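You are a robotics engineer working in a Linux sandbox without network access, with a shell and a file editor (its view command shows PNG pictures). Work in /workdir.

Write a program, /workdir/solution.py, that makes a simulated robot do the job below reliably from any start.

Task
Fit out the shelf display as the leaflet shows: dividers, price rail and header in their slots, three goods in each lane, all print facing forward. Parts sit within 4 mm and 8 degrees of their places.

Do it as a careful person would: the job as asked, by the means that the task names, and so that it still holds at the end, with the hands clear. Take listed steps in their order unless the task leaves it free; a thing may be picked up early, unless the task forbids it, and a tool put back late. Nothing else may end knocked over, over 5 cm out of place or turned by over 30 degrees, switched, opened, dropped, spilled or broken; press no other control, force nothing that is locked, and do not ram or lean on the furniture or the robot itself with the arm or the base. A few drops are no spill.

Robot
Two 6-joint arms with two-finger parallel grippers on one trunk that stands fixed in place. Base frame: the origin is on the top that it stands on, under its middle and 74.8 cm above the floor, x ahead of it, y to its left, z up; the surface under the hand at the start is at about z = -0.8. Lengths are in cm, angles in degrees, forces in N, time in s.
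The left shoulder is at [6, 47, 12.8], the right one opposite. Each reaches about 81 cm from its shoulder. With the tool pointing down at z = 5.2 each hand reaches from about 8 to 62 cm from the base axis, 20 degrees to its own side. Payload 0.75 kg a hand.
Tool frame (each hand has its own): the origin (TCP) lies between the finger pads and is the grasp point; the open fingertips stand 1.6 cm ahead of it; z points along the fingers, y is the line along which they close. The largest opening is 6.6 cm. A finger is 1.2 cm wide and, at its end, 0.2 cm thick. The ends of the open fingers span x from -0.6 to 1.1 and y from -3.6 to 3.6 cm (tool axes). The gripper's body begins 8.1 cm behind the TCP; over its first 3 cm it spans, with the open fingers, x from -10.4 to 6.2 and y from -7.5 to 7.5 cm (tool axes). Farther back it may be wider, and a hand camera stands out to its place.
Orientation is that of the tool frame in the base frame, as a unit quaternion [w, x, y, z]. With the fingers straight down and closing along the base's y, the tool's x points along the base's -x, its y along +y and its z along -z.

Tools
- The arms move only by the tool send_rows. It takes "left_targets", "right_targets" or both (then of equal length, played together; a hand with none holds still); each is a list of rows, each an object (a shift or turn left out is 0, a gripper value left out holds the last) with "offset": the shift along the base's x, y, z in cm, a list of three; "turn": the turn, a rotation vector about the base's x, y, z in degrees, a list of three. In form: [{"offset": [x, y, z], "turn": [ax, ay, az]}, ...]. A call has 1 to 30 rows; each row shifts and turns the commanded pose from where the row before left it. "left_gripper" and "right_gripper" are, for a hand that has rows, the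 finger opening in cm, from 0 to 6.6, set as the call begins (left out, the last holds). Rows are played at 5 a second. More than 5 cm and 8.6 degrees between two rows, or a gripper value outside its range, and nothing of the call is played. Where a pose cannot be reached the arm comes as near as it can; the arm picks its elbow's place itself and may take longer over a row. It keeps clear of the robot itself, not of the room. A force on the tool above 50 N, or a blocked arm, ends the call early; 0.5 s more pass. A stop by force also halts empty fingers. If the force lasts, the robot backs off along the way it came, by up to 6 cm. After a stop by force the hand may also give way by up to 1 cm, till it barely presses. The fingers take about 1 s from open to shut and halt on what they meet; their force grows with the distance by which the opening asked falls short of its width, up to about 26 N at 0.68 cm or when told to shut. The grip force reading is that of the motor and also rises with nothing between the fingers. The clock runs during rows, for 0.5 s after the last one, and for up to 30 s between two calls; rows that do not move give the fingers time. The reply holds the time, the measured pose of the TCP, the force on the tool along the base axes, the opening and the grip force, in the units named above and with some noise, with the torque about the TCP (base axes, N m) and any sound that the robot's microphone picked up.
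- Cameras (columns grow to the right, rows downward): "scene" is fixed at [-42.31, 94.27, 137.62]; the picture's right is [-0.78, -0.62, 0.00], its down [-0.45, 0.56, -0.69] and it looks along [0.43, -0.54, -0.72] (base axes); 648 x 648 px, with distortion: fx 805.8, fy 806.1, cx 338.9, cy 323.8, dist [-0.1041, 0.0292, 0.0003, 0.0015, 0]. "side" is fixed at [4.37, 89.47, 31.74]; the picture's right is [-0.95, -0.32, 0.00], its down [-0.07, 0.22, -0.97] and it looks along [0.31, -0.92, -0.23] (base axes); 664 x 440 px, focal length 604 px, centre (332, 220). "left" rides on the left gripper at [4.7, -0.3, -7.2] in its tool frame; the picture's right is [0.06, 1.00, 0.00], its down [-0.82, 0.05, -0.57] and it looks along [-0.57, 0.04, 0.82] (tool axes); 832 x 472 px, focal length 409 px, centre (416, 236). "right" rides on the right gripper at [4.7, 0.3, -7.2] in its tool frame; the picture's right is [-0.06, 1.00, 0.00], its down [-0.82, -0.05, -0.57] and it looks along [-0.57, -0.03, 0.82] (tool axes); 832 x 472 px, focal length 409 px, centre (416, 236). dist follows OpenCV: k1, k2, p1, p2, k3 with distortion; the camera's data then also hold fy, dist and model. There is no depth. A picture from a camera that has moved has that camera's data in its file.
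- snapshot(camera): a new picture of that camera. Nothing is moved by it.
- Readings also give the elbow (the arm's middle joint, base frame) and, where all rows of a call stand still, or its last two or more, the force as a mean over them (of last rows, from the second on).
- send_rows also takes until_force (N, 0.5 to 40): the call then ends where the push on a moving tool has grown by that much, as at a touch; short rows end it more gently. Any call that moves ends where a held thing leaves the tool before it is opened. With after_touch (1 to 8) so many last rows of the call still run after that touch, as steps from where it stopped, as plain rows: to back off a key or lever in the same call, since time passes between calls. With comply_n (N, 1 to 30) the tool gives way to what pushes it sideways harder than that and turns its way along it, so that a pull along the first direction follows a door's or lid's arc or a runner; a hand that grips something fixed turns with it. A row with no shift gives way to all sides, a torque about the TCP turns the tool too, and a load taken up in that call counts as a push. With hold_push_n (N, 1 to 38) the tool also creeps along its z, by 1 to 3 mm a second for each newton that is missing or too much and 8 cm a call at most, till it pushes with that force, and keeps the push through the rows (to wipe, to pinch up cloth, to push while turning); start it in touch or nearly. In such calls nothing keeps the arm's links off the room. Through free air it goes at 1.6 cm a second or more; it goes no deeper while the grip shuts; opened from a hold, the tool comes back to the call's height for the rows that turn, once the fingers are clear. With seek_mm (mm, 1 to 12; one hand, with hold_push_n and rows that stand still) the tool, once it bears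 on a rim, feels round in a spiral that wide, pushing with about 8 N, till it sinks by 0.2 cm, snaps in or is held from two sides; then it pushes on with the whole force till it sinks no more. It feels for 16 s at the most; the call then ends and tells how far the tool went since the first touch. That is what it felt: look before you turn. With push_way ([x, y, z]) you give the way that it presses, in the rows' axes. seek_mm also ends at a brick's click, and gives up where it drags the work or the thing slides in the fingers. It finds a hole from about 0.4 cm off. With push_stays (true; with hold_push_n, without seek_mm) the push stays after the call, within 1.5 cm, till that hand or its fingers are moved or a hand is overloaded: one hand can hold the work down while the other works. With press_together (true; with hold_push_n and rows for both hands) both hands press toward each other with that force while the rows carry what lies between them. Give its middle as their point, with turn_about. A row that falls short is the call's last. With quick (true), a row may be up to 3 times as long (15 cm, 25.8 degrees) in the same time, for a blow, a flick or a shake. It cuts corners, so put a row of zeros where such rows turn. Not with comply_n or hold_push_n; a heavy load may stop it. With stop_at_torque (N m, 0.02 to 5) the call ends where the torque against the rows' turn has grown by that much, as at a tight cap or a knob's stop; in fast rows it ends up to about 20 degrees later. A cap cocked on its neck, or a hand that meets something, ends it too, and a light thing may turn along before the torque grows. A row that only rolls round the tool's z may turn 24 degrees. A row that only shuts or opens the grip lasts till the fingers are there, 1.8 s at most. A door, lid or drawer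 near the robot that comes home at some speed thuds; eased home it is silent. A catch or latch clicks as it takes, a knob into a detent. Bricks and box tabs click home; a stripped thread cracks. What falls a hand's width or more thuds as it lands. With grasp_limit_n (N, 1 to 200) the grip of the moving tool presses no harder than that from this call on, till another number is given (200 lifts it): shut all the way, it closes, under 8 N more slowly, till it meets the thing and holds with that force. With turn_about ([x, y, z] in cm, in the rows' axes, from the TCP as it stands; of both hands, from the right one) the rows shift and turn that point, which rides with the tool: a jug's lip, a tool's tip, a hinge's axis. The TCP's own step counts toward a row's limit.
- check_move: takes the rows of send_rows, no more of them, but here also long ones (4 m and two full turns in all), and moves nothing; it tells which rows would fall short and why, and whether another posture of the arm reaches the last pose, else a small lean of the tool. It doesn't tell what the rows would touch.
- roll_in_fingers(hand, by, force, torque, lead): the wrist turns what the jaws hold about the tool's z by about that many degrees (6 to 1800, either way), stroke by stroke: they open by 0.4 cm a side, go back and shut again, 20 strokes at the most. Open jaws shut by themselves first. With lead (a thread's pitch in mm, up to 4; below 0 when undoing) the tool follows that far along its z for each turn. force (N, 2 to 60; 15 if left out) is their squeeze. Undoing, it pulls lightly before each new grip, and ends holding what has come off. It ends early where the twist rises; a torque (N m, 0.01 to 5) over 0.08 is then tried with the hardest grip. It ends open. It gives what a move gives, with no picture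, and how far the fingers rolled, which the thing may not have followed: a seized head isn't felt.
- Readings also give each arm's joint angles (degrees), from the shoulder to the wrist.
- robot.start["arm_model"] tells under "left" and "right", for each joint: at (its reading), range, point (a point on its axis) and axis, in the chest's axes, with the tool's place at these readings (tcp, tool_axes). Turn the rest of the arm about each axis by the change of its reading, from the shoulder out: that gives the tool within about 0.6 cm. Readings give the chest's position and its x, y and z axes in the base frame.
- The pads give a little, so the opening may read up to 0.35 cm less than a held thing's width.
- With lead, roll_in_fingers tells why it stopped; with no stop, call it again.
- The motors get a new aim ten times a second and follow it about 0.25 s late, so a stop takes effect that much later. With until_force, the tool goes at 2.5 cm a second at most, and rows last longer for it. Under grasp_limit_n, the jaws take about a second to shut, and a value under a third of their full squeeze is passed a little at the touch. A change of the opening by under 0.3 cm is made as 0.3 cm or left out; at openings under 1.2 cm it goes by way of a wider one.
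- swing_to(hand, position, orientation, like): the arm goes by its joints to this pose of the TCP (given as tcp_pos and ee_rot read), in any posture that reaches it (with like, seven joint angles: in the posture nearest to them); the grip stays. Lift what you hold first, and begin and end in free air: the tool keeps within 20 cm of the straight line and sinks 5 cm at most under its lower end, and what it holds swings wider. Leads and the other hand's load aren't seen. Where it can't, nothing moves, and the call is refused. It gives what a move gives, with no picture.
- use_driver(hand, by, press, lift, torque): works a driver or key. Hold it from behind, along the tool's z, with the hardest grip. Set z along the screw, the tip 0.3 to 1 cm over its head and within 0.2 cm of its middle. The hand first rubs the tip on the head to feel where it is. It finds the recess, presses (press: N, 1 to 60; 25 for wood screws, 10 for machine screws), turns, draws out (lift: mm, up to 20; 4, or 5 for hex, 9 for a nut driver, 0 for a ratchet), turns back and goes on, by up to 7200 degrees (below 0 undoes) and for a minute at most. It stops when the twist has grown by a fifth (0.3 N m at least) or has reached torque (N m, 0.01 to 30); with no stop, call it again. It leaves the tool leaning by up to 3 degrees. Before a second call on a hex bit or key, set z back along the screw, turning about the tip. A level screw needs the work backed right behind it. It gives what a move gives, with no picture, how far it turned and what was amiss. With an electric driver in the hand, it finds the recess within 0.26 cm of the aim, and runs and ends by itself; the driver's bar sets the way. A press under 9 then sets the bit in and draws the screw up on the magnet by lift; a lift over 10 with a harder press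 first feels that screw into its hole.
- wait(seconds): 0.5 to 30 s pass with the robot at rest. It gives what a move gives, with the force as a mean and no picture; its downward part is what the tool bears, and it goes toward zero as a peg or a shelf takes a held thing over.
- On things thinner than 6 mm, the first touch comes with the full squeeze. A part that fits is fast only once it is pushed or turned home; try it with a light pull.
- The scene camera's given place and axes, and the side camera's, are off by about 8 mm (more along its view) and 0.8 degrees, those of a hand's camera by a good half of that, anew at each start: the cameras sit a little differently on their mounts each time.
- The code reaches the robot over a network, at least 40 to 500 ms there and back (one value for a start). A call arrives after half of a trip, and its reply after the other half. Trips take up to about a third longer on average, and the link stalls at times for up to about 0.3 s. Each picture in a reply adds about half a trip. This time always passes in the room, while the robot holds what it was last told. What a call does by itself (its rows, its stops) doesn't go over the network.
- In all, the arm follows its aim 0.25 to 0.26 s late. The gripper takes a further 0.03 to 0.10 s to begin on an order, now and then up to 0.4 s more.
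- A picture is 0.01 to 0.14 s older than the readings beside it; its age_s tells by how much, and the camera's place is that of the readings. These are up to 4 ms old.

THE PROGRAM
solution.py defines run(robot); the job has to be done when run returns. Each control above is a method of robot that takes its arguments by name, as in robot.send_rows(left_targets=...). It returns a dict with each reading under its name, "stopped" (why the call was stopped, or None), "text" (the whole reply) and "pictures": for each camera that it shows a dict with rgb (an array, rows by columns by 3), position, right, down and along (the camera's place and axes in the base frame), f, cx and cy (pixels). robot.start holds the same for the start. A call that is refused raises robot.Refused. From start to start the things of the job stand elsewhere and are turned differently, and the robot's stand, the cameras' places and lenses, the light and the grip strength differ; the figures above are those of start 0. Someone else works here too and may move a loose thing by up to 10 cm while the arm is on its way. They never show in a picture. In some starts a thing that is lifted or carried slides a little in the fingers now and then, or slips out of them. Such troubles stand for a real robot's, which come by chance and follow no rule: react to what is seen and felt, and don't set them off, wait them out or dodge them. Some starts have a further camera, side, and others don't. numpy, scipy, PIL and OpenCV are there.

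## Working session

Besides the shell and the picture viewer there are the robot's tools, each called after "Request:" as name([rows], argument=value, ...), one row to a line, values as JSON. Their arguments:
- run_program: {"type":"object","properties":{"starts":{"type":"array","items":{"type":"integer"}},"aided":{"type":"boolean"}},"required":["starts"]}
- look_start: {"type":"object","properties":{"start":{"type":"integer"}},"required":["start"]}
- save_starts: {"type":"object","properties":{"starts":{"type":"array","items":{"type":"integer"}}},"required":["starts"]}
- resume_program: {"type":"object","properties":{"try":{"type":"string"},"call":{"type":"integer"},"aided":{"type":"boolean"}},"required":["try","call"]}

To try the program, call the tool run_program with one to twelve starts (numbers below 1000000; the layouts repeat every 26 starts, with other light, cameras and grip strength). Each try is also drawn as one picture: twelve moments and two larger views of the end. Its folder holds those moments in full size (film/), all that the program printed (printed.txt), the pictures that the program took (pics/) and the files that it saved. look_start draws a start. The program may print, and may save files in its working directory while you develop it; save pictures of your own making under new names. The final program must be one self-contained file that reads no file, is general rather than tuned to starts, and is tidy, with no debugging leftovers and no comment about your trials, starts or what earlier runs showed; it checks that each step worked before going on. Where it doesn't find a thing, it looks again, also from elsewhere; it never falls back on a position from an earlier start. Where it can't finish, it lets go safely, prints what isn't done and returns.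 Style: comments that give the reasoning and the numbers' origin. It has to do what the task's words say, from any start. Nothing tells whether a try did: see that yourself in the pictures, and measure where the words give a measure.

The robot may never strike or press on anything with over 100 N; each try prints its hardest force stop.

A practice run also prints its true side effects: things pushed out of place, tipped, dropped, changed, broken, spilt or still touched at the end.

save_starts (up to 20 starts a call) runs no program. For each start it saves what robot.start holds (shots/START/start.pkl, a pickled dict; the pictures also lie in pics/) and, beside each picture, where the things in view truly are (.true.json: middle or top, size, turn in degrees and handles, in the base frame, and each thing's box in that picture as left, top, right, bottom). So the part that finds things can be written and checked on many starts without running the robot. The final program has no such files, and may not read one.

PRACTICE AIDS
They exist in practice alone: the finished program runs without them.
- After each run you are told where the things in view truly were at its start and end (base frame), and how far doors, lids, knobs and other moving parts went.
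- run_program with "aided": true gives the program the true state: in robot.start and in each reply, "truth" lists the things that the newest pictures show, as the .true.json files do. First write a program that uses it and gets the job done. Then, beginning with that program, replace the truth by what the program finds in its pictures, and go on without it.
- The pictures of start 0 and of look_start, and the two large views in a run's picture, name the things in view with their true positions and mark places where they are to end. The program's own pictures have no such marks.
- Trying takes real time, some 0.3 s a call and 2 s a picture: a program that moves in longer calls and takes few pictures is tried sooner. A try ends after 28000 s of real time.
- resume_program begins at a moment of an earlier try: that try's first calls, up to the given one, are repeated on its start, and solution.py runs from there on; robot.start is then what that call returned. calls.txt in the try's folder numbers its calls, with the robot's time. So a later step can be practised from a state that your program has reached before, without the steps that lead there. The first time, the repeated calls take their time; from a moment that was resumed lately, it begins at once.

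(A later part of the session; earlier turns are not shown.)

```bash
cd /workdir/dev; cat src/a_geom.py src/b_solid.py src/d_view.py; cat m_all.py devtools.py
```

```text
import copy
import heapq
import itertools
from collections import namedtuple
from contextlib import suppress
from functools import cached_property

import cv2
import numpy as np
from scipy import ndimage
from scipy.optimize import least_squares
from scipy.spatial.transform import Rotation

# ---------------------------------------------------------------------------
# Poses are 4 x 4 matrices in cm, angles are in degrees. The helpers also take
# stacks of them, so that thousands of candidates can be weighed at once.
# ---------------------------------------------------------------------------

X, Y, Z = 0, 1, 2
norm = np.linalg.norm


def shift(x=0.0, y=0.0, z=0.0):
    offset = np.stack(np.broadcast_arrays(x, y, z), -1)
    pose = np.tile(np.eye(4), offset.shape[:-1] + (1, 1))
    pose[..., :3, 3] = offset
    return pose


def turn(axis, degrees):
    angle = np.radians(degrees)
    pose = np.tile(np.eye(4), np.shape(angle) + (1, 1))
    i, j = (axis + 1) % 3, (axis + 2) % 3
    pose[..., i, i] = pose[..., j, j] = np.cos(angle)
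    pose[..., j, i] = np.sin(angle)
    pose[..., i, j] = -np.sin(angle)
    return pose


def motion(six):
    """The pose for a shift followed by a rotation vector."""
    pose = shift(*six[..., :3].T)
    pose[..., :3, :3] = Rotation.from_rotvec(six[..., 3:], degrees=True).as_matrix()
    return pose


def difference(first, second):
    """The shift and rotation vector that take `first` to `second`, in the axes of `first`."""
    step = inverse(first) @ second
    return np.concatenate([origin(step), Rotation.from_matrix(step[..., :3, :3]).as_rotvec(degrees=True)], -1)


def inverse(pose):
    return np.linalg.inv(pose)


def place(pose, points):
    """Points given in the frame of `pose`, in the outer frame."""
    return np.asarray(points) @ np.swapaxes(pose[..., :3, :3], -1, -2) + pose[..., None, :3, 3]


def origin(pose):
    return pose[..., :3, 3]


def heading(pose):
    return np.degrees(np.arctan2(pose[..., 1, 0] - pose[..., 0, 1], pose[..., 0, 0] + pose[..., 1, 1]))


def lean(pose):
    return np.degrees(np.arccos(np.clip(pose[..., 2, 2], -1, 1)))


def rotation_between(first, second):
    change = second[..., :3, :3] @ np.swapaxes(first[..., :3, :3], -1, -2)
    return Rotation.from_matrix(change).as_rotvec(degrees=True)


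def wrap(degrees, period=360.0):
    return (degrees + period / 2) % period - period / 2


def unit(vectors):
    return vectors / np.maximum(norm(vectors, axis=-1, keepdims=True), 1e-9)


def grid(*axes):
    """Every combination of the given values, one flat array an axis."""
    return [a.ravel() for a in np.meshgrid(*axes, indexing="ij")]


def blend(first, second, shares):
    """Poses at these shares of the straight way from `first` to `second`."""
    share = np.asarray(shares)[:, None]
    poses = shift(*(origin(first) + share * (origin(second) - origin(first))).T)
    turned = Rotation.from_rotvec(share * rotation_between(first, second), degrees=True)
    poses[:, :3, :3] = turned.as_matrix() @ first[:3, :3]
    return poses


def stride(first, second):
    """The size of a step in cm, a turn counted as a row's limits weigh it (5 cm to 8.6 degrees)."""
    return np.maximum(norm(origin(second) - origin(first), axis=-1),
                      norm(rotation_between(first, second), axis=-1) * 5 / 8.6)


# Link lengths as they follow from the joint points in robot.start["arm_model"]. The upper
# arm is L-shaped: 30 cm up, then 5.96 cm forward to the elbow.
UPPER_ARM, ELBOW_STEP, FOREARM, HAND = 30.0, 5.955, 30.0, 19.97
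UPPER_SPAN = np.hypot(UPPER_ARM, ELBOW_STEP)
JOINT_AXES = (Z, Y, Y, Z, Y, Z)


def link_poses(seats, joints):
    """Poses of the upper arm, the forearm and the tool, given each joint's seat on the link before it."""
    pose, links = np.eye(4), []
    for seat, axis, angle in zip(seats, JOINT_AXES, np.moveaxis(joints, -1, 0)):
        pose = pose @ seat @ turn(axis, angle)
        links.append(pose)
    return links[1], links[2], pose @ shift(z=HAND)


def drawn_joints(shoulder, tool):
    """The elbow-up joint angles for a tool pose of the arm as drawn; NaN where it is out of reach."""
    wrist = origin(tool) - HAND * tool[..., :3, 2] - shoulder
    span = norm(wrist, axis=-1)
    waist = np.degrees(np.arctan2(wrist[..., 1], wrist[..., 0]))
    slope = np.degrees(np.arccos(wrist[..., 2] / span))
    with np.errstate(invalid="ignore"):
        above = np.degrees(np.arccos((UPPER_SPAN**2 + span**2 - FOREARM**2) / (2 * UPPER_SPAN * span)))
        below = np.degrees(np.arccos((FOREARM**2 + span**2 - UPPER_SPAN**2) / (2 * FOREARM * span)))
    upper = slope - above - np.degrees(np.arctan2(ELBOW_STEP, UPPER_ARM))
    rest = turn(Y, -slope - below) @ turn(Z, -waist) @ tool
    roll = np.degrees(np.arctan2(rest[..., 1, 2], rest[..., 0, 2]))
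    spin = np.degrees(np.arctan2(rest[..., 2, 1], -rest[..., 2, 0]))
    return np.stack([waist, upper, slope + below - upper, roll, lean(rest), spin], -1)


# ---------------------------------------------------------------------------
# Room for moving and seeing: whatever stands still is a set of rounded blocks,
# whatever moves is a set of balls.
# ---------------------------------------------------------------------------

FAR = 3.0  # clearances beyond this are not told apart


class Solid:
    """A block with the given half sizes whose upright edges are rounded by `radius`."""

    def __init__(self, pose, half, radius=0.0):
        self.pose, self.centre, self.axes = pose, origin(pose), pose[:3, :3]
        self.half, self.radius = np.asarray(half, float), radius
        self.extent = np.abs(self.axes) @ self.half

    @classmethod
    def spanning(cls, pose, xs, ys, zs, radius=0.0):
        low, high = np.array([xs, ys, zs], float).T
        return cls(pose @ shift(*(low + high) / 2), (high - low) / 2, radius)

    def moved(self, pose):
        return Solid(pose @ self.pose, self.half, self.radius)

    def grown(self, margin):
        return Solid(self.pose, self.half + margin, self.radius)

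    def balls(self):
        """Overlapping balls, as rows of x, y, z and radius, that about fill the block."""
        thick = self.half.min()
        inner = self.half - thick
        counts = np.round(2 * inner / max(1.3 * thick, 2.0)).astype(int) + 1
        centres = np.stack(grid(*(np.linspace(-a, a, n) * (n > 1) for a, n in zip(inner, counts))), -1)
        return np.c_[place(self.pose, centres), np.full(len(centres), 1.15 * thick + 0.25)]

    def distance(self, points):
        over = np.abs((points - self.centre) @ self.axes) - self.half
        a, b, high = over[..., 0] + self.radius, over[..., 1] + self.radius, over[..., 2]
        flat = np.hypot(np.maximum(a, 0), np.maximum(b, 0)) + np.minimum(np.maximum(a, b), 0) - self.radius
        return np.hypot(np.maximum(flat, 0), np.maximum(high, 0)) + np.minimum(np.maximum(flat, high), 0)

    def hides(self, eye, points):
        """Whether the lines of sight from `eye` to `points` pass through the block."""
        start = (eye - self.centre) @ self.axes
        way = (points - eye) @ self.axes + 1e-9
        first, second = (-self.half - start) / way, (self.half - start) / way
        enter, leave = np.minimum(first, second).max(-1), np.maximum(first, second).min(-1)
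        enter, leave = np.maximum(enter, 0), np.minimum(leave, 1)
        hidden = enter < leave
        if self.radius:
            middle = eye + (points - eye) * ((enter + leave) / 2)[..., None]
            hidden &= self.distance(middle) < 0.1
        return hidden


def room_among(solids, centres, radii):
    """The least gap between the solids and each of the sets of balls in `centres`."""
    points = centres.reshape(-1, 3)
    radius = np.broadcast_to(radii, centres.shape[:-1]).ravel()
    columns, reach = points.T.copy(), radius + FAR
    gaps = np.full(len(points), FAR)
    for solid in solids:
        near = np.flatnonzero(np.abs(columns[Y] - solid.centre[Y]) < solid.extent[Y] + reach)
        for axis in (Z, X):
            near = near[np.abs(columns[axis, near] - solid.centre[axis]) < solid.extent[axis] + reach[near]]
        if len(near):
            gaps[near] = np.minimum(gaps[near], solid.distance(points[near]) - radius[near])
    return gaps.reshape(centres.shape[:-1]).min(-1)


def in_sight(solids, eye, points):
    free = np.ones(np.broadcast_shapes(eye.shape, points.shape)[:-1], bool)
    ends = np.vstack([eye.reshape(-1, 3), points])
    low, high = ends.min(0), ends.max(0)
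    for solid in solids:
        if (solid.centre + solid.extent > low).all() and (solid.centre - solid.extent < high).all():
            free &= ~solid.hides(eye, points)
    return free


# ---------------------------------------------------------------------------
# Pictures. All measuring is done with the two hand cameras.
# ---------------------------------------------------------------------------

# Corners of a finger's outline as its own camera sees it, in tool axes with y counted from
# the pad: outer knee, outer tip, the two ends of the pad's front edge, inner knee.
# They were triangulated from pictures at several openings.
FINGER_OUTLINE = np.array([[1.914, 2.497, -3.7], [0.851, 0.166, 1.6], [1.08, 0.0, 1.58],
                           [-0.131, -0.011, 1.561], [-2.007, 0.508, -3.7]])

# Tints as hue, its spread and the least saturation. They hold once the colour cast is taken
# out, for which the grey fingers serve; the table then stays under a saturation of 0.25.
BLUE, GREEN, ORANGE, YELLOW, RED = (208, 28, 0.36), (132, 36, 0.3), (22, 14, 0.42), (49, 11, 0.42), (0, 24, 0.36)
WHITE = ()


class Lens:
    """A hand camera's pinhole model, and the part of its picture that the fingers leave free."""

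    def __init__(self, picture):
        self.focal = np.array([picture["f"], picture.get("fy", picture["f"])])
        # The given centre counts from a pixel's corner, array indices from its middle.
        self.centre = np.array([picture["cx"], picture["cy"]]) - 0.5
        self.size = np.array(picture["rgb"].shape[1::-1])
        self.matrix = np.array([[self.focal[0], 0, self.centre[0]], [0, self.focal[1], self.centre[1]], [0, 0, 1]])
        self.balance = np.ones(3, np.float32)

    def project(self, camera, points):
        local = (points - origin(camera)[..., None, :]) @ camera[..., :3, :3]
        return local[..., :2] / np.maximum(local[..., 2:], 0.05) * self.focal + self.centre

    def rays(self, pixels):
        return unit(np.c_[(pixels - self.centre) / self.focal, np.ones(len(pixels))])

    def free_area(self, mount, gap):
        free = np.zeros(self.size[::-1], np.uint8)
        free[3:-3, 3:-3] = 1
        blade = np.vstack([FINGER_OUTLINE, [[-2.3, 0.5, -5], [-2, 2.7, -5]]])
        knee = np.array(list(itertools.product([-2.3, 2.6], [0.3, 2.7], [-4, -6])))
        for side, part in itertools.product((1, -1), (blade, knee)):
            corners = self.project(mount, (part + [0, gap / 2, 0]) * [1, side, 1])
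            hull = cv2.convexHull(corners.round().astype(np.int32))
            cv2.fillConvexPoly(free, hull, 0)
            cv2.polylines(free, [hull], True, 0, 11)
        return free.astype(bool)

    def within(self, area, pixels):
        column, row = np.moveaxis(np.clip(pixels + 0.5, 0, self.size - 1).astype(int), -1, 0)
        return area[row, column]


class View:
    """One picture of a hand camera; `in_front` are the solids of the other arm at that moment."""

    def __init__(self, arm, picture, gap, in_front):
        self.arm, self.lens, self.gap, self.in_front = arm, arm.lens, gap, in_front
        self.rgb = np.ascontiguousarray(picture["rgb"])
        if "dist" in picture:
            self.rgb = cv2.undistort(self.rgb, self.lens.matrix, np.asarray(picture["dist"], float))
        self.joints = drawn_joints(arm.shoulder, picture_pose(picture) @ inverse(arm.given_mount))
        self.reckon_pose()

    def reckon_pose(self):
        self.pose = self.arm.tool_at(self.joints) @ self.arm.mount

    @cached_property
    def area(self):
        return self.lens.free_area(self.arm.mount, self.gap)

    def project(self, points):
        return self.lens.project(self.pose, points)

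    def sees(self, points, solids=()):
        seen = self.lens.within(self.area, self.project(points))
        seen[seen] = in_sight([*solids, *self.in_front], origin(self.pose), points[seen])
        return seen

    def colours(self, pixels):
        flat = pixels.reshape(-1, 2)
        # cv2.remap wants a 2-D map with fewer than 2^15 columns.
        padded = np.resize(flat, (len(flat) // 1024 + 1, 1024, 2)).astype(np.float32)
        found = cv2.remap(self.rgb, padded, None, cv2.INTER_LINEAR, borderMode=cv2.BORDER_REPLICATE)
        return found.reshape(-1, 3)[:len(flat)].reshape(*pixels.shape[:-1], 3) * self.lens.balance

    def finger_colour(self):
        x, side, z = grid([0.2, 0.5, 0.8], [-1, 1], [0.8, 1.0, 1.2])
        return self.colours(self.lens.project(self.arm.mount, np.c_[x, side * self.gap / 2, z])).mean(0)

    def tinted(self, tint):
        """For each pixel of the picture at half size, how much it has the tint."""
        small = cv2.resize(self.rgb, None, fx=0.5, fy=0.5, interpolation=cv2.INTER_AREA)
        like = likeness(small * self.lens.balance, tint)
        if tint == WHITE:  # of a white panel only the lit top stands out, as a narrow bright line
            light = small.min(2)
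            like *= np.clip((light / (cv2.morphologyEx(light, cv2.MORPH_OPEN, np.ones((8, 8))) + 1.0) - 1.08) / 0.17, 0, 1)
        return like

    def cross_sections(self, camera, points, tangents, steps):
        """Colours at these steps, in pixels, across the projected edges; also the edges' pixels and normals.

        Seen in the picture, an edge's inner side is on the right of its tangent; it comes first.
        """
        pixels = self.lens.project(camera, points)
        along = unit(self.lens.project(camera, points + 0.01 * tangents) - pixels)
        normals = np.stack([along[:, 1], -along[:, 0]], -1)
        lines = pixels[:, None] + steps[:, None] * normals[:, None]
        strips = lines + np.array([-1, 0, 1])[:, None, None, None] * along[:, None]
        return self.colours(strips).mean(0), pixels, normals


def picture_pose(picture):
    pose = shift(*picture["position"])
    axes = np.array([picture["right"], picture["down"], picture["along"]]).T
    pose[:3, :3] = Rotation.from_matrix(axes).as_matrix()
    return pose


def along_edge(start, end, count, inset=0.1):
    """Points along an edge, clear of its corners, each with the edge's direction."""
    start, end = np.asarray(start, float), np.asarray(end, float)
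    share = np.linspace(inset, 1 - inset, count)[:, None]
    return np.hstack([start + share * (end - start), np.tile(unit(end - start), (count, 1))])


def slope(profiles):
    """The change a pixel along profiles that are sampled every half pixel."""
    return 2 * ndimage.gaussian_filter1d(profiles, 1.3, axis=1, order=1, mode="nearest")


def likeness(rgb, tint):
    hue, saturation, value = np.moveaxis(cv2.cvtColor(rgb.astype(np.float32), cv2.COLOR_RGB2HSV), -1, 0)
    if tint == WHITE:
        return np.clip((0.36 - saturation) / 0.16, 0, 1)
    middle, spread, least = tint
    shares = (saturation - least) / 0.14 + 0.5, (spread - np.abs(wrap(hue - middle))) / 6 + 0.5, value / 15 - 1
    return np.clip(shares, 0, 1).prod(0)
def main(robot):
    trace(sol)
    R=open('/workdir/dev/resume.txt').read().split()
    if robot.start['t']>1:
        job=restore(f'/workdir/runs/{R[0]}/ck{R[1]}.pkl',robot); job.scene.arms[0].link.reading=robot.start; robot.n=int(R[1])
    else:
        job=Job(robot)
        for a in job.scene.arms: a.reset_aim()
        job.finder.survey()
    bad=0
    for step in STEPS:
      for k in range(4):
        if step in job.done: break
        save(job,f'ck{robot.n}.pkl'); print('CK',robot.n,show(step),'t',robot.t)
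        try: job.advance(step); print('OFF',step[0].name,difference(job.goal(step),job.done[step].pose))
        except Setback as e:
            save(job,f'ck{robot.n}.pkl'); print('SETBACK',robot.n,e); bad+=1
            if k==2 or bad>6: raise
            job.worker.recover()
    for a in job.scene.arms: job.mover.park(a)
import sys,pickle,time,os
import numpy as np, cv2
cv2.setNumThreads(1)
np.set_printoptions(suppress=True,precision=2,linewidth=200)
class Pic(np.ndarray):
    pass
PATHS={}   # id-free lookup: picture fingerprint -> file
def finger(a): return (a.shape,a[::37,::41].tobytes()[:600])
class Saver(pickle.Pickler):
    def persistent_id(s,o):
        if isinstance(o,Recorder): return ('robot',)
        if type(o).__name__=='Kind': return ('kind',o.name)
        if isinstance(o,np.ndarray) and o.ndim==3 and o.dtype==np.uint8 and finger(o) in PATHS: return ('pic',PATHS[finger(o)])
class Loader(pickle.Unpickler):
    robot=None
    def persistent_load(s,p):
        if p[0]=='robot': return s.robot
        if p[0]=='kind':
            import sol; return [k for k in sol.PANELS+sol.GOODS if k.name==p[1]][0]
        if not hasattr(s,'c'): s.c={}
        if p[1] not in s.c:
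            a=np.ascontiguousarray(cv2.imread(p[1])[...,::-1]); PATHS[finger(a)]=p[1]; s.c[p[1]]=a
        return s.c[p[1]]
def save(o,name):
    with open(name,'wb') as f: Saver(f).dump(o)
def restore(name,robot=None):
    l=Loader(open(name,'rb')); l.robot=robot; return l.load()
class Recorder:
    def __init__(s,robot):
        s.r=robot; s.start=robot.start; s.Refused=robot.Refused; s.n=0; s.log=[]; s.truth=robot.start.get('truth')
        s.stdout=sys.stdout; sys.stdout=open('out.txt','w',buffering=1); s.t0=time.time(); s.t=0
        s.note(robot.start); Recorder.me=s
    def note(s,r):
        os.makedirs('own',exist_ok=True)
        for k,p in r.get('pictures',{}).items():
            f=PATHS[finger(p['rgb'])]=os.path.abspath(f'own/{s.n:03d}_{k}.png'); cv2.imwrite(f,p['rgb'][...,::-1])
    def __getattr__(s,name):
        f=getattr(s.r,name)
        def g(**a):
            s.n+=1
            r=f(**a); s.note(r)
            if 'truth' in r: s.truth=r['truth']
            s.t=r.get('t',s.t)
            s.log.append((s.n,name,a,{k:v for k,v in r.items() if k!='pictures'}))
            return r
        return g
    def close(s):
        pickle.dump(s.log,open('log.pkl','wb'))
        print('calls',s.n,'t',s.t,'real',round(time.time()-s.t0),'cpu',round(time.process_time()))
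        sys.stdout.flush(); sys.stdout=s.stdout
NAMES={'shelf divider':'divider','price rail':'price rail','header board':'header','dish soap bottle':'bottle','scouring powder can':'can','soap pad box':'box'}
def show(o):
    import sol
    if isinstance(o,sol.Arm): return o.side
    if isinstance(o,sol.Kind): return o.name
    if isinstance(o,sol.Thing): return f'{o.kind.name}{show(o.pose)}'
    if isinstance(o,sol.View): return os.path.basename(PATHS.get(finger(o.rgb),'view'))[:-4]
    if isinstance(o,sol.Solid): return f'solid{show(o.pose)}{o.half}'
    if isinstance(o,np.ndarray):
        if o.shape==(4,4): return '<%.2f %.2f %.2f h%.1f l%.1f>'%(*sol.origin(o),sol.heading(o),sol.lean(o))
        return str(o.round(2)) if o.size<=6 else f'#{o.shape}'
    if isinstance(o,(list,tuple)): return '['+','.join(show(x) for x in o)+']' if len(o)<7 else f'[{len(o)}]'
    if isinstance(o,float): return '%.3f'%o
    return str(o)[:40]
DEPTH=[0]
def trace(sol,skip=('Mover.waypoints','Mover.route','Mover.viewpoint','Mover.go','Mover.make_room','Finder.missing','Finder.idle_arms','Finder.look','Finder.locate','Planner.costs','Planner.stations','Planner.carrying','Planner.relay','Job.goal','Worker.overhead')):
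    def wrap(name,f):
        if hasattr(f,'traced'): return f
        def g(*a,**k):
            R=Recorder.me; t=time.process_time(); n=R.n; d=DEPTH[0]; DEPTH[0]+=1
            head=' '.join(show(x) for x in a if not type(x).__name__ in('Mover','Finder','Planner','Worker','Job','Calibration'))
            try: r=f(*a,**k); out=show(r)+(' '+show(a[0].pose) if name=='Thing.locate' else ''); return r
            except BaseException as e: out='!! '+repr(e); raise
            finally:
                DEPTH[0]-=1
                if not(name=='Mover.snap' and d and sys._getframe(1).f_code.co_name=='look') and not(name=='Mover.park' and n==R.n): print(f'{n:4d}-{R.n:<4d}'+' '*d,name.split('.')[-1],head,'->',out,'(%.1fs)'%(time.process_time()-t) if time.process_time()-t>.5 else '')
        g.traced=True; return g
    for c in ('Mover','Finder','Planner','Worker','Job'):
        C=getattr(sol,c,None)
        for k,f in list(vars(C).items()) if C else []:
            if callable(f) and not k.startswith('_') and f'{c}.{k}' not in skip and not isinstance(f,staticmethod): setattr(C,k,wrap(f'{c}.{k}',f))
    sol.Thing.locate=wrap('Thing.locate',sol.Thing.locate); sol.Calibration.solve=wrap('Calibration.solve',sol.Calibration.solve); sol.sight_leaflet=wrap('sight_leaflet',sol.sight_leaflet)
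def compare(scene,robot):
    import sol
    T={}
    for n,name,a,r in robot.log:
        for t in r.get('truth') or []: T[(t['name'],tuple(np.round(t['centre'])))]=t
    for u in scene.things:
        C=[t for t in T.values() if NAMES.get(t['name'])==u.kind.name]
        if C:
            t=min(C,key=lambda t:np.linalg.norm(np.subtract(t['centre'][:2],sol.origin(u.pose)[:2])))
            print('CMP',u.kind.name,sol.origin(u.pose)[:2]-t['centre'][:2],round(sol.wrap(sol.heading(u.pose)-t['yaw']-90,180 if u.kind.name=='divider' else 360),1))
    for t in T.values():
        if t['name']=='leaflet':
            w,d,h=t['size']; P=sol.shift(*t['centre'][:2],t['foot_top_z'][0])@sol.turn(2,t['yaw']+90); L=scene.fittings[-1]
            print('CMP leaflet',(sol.place(L.pose,np.array([[-1,-1,-1],[-1,1,-1]])*L.half)-sol.place(P,[[-d/2,-w/2,0],[-d/2,w/2,0]])).ravel())
```

```bash
cd /workdir/dev; ls; grep -n "def flat" -A8 ev.py; cat ed.py build.py o.sh; sed -n 1,30p src/e_calib.py; df -h /workdir | tail -1
```

```text
__pycache__
aims.py
avg.py
ba.py
base0.py
build.py
calfit.py
calx.py
calx2.py
calx3.py
cam.py
cols.py
devtools.py
ed.py
errm.py
ev.py
fing.py
grip.py
gripviews.pkl
h1.txt
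h2.txt
harvest.py
kin.py
lg.py
m_a.py
m_all.py
m_b.py
m_cal.py
m_survey.py
m_x.py
o.sh
o1
o2
off.py
ov.py
pv.py
rect.py
resume.txt
room.py
rp.py
scan.sh
servo.py
sheet.py
shim.py
sol.py
sol022.py
src
sv.py
sv2.py
sv3.py
sv4.py
t1.py
t10.py
t11.py
t12.py
t13.py
t14.py
t15.py
t16.py
t17.py
t18.py
t19.py
t2.py
t20.py
t3.py
t4.py
t5.py
t6.py
t7.py
t8.py
t9.py
tcal.py
tfit.py
tl.py
truths.py
unwrap_bottle.npy
unwrap_can.npy
vw.py
8:def flat(hold):
9-    n=hold[:3,0]; t=np.array([0,np.sign(n[1]),0]); pad=shift(*PAD); H=pad@motion(np.r_[0,0,0,np.degrees(np.cross(n,t))])@inverse(pad)@hold; H[1,3]=0; return H
10-ims=[];L=[];E=collections.defaultdict(list); t0=time.process_time(); rng=np.random.default_rng(0)
11-for f in sorted(glob.glob('/workdir/runs/*/cases.pkl')):
12-    C=restore(f)
13-    if len(C)<10: continue
14-    A=np.array([centre(c,c['old']) for c in C]); B=np.array([c['truth']['centre'] for c in C])
15-    G=motion(least_squares(lambda x:(place(motion(x),A)-B).ravel(),np.zeros(6),loss='cauchy',f_scale=.15).x)
16-    for c in C:
def sub(f,a,b):
    import glob
    f=glob.glob(f'/workdir/dev/src/{f}*.py')[0] if len(f)<3 else f
    s=open(f).read(); assert s.count(a)==1,(f,a,s.count(a)); open(f,'w').write(s.replace(a,b))
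def between(f,a,z,b):
    import glob
    f=glob.glob(f'/workdir/dev/src/{f}*.py')[0] if len(f)<3 else f
    s=open(f).read(); assert s.count(a)==1,(f,a,s.count(a)); i=s.index(a); j=s.index(z,i+1) if z else len(s); open(f,'w').write(s[:i]+b+s[j:])
"""build.py [dev-main]: concatenates src into dev/builds/bNNN.py and writes solution.py"""
import sys,glob,os,hashlib
src=''.join(open(f).read() for f in sorted(glob.glob('/workdir/dev/src/*.py')))
open('/workdir/dev/sol.py','w').write(src)
if len(sys.argv)>1:
    if sys.argv[1]=='-': sys.exit()
    open('/workdir/solution.py','w').write(open('/workdir/dev/shim.py').read()+open(sys.argv[1]).read())
else: open('/workdir/solution.py','w').write(src)
print(src.count('\n'),'lines')
#!/bin/bash
# o.sh RUN : print trace
sed -E "s/ #\([0-9, ]*\)//g; s/ -> None//; / (snap|choose|inspect|watch|measure_hold|last_look|release|advance|come_over) /d" /workdir/runs/$1/out.txt | cut -c1-${2:-170}


# ---------------------------------------------------------------------------
# Calibration. The joint readings are off by degrees and the cameras' mounts by
# millimetres, while a slot leaves half a millimetre of play. The slots of the
# display's base make a target from which all of these errors are found, together
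# with the base's own place and size.
# ---------------------------------------------------------------------------

# The display's frame lies in the middle of the base's top, x to the back, y to the left.
# Sizes are those of the kit at scale 1, measured from rectified pictures; the whole kit
# is larger or smaller by one common factor, which the calibration finds.
LANE = 6.6
DIVIDER_LINES = (-1.5 * LANE, -0.5 * LANE, 0.5 * LANE, 1.5 * LANE)
RAIL_LINE, HEADER_LINE, BACK_BAR_HEIGHT = -8.096, 8.5, 2.0
BASE_HALF, BASE_THICKNESS = (9.4, 12.2), 1.6
# Each slot: its middle and its half sizes in x and y.
SLOTS = np.array([(x, y, 0, 1.048, 0.192) for y in DIVIDER_LINES for x in (-5, 5)]
                 + [(RAIL_LINE, y, 0, 0.204, 1.059) for y in (-LANE, LANE)]
                 + [(HEADER_LINE, y, BACK_BAR_HEIGHT, 0.177, 1.044) for y in (-LANE, LANE)])

# How far the seats of an arm's joints and camera are likely to be off, in cm and degrees.
FLAW_SIZES = np.repeat([(0.25, 0.45), *[(0.06, 0.15)] * 5, (0.5, 0.5)], 3, axis=1)
FLAW_SIZES[range(6), JOINT_AXES] = 1.2, 0.7, 0.7, 4, 3, 4


def slot_edges():
    rows = []
    for x, y, z, a, b in SLOTS:
        corners = [(x + a, y + b, z), (x + a, y - b, z), (x - a, y - b, z), (x - a, y + b, z)]
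/dev/vda        252G  2.8G   79G   4% /
```

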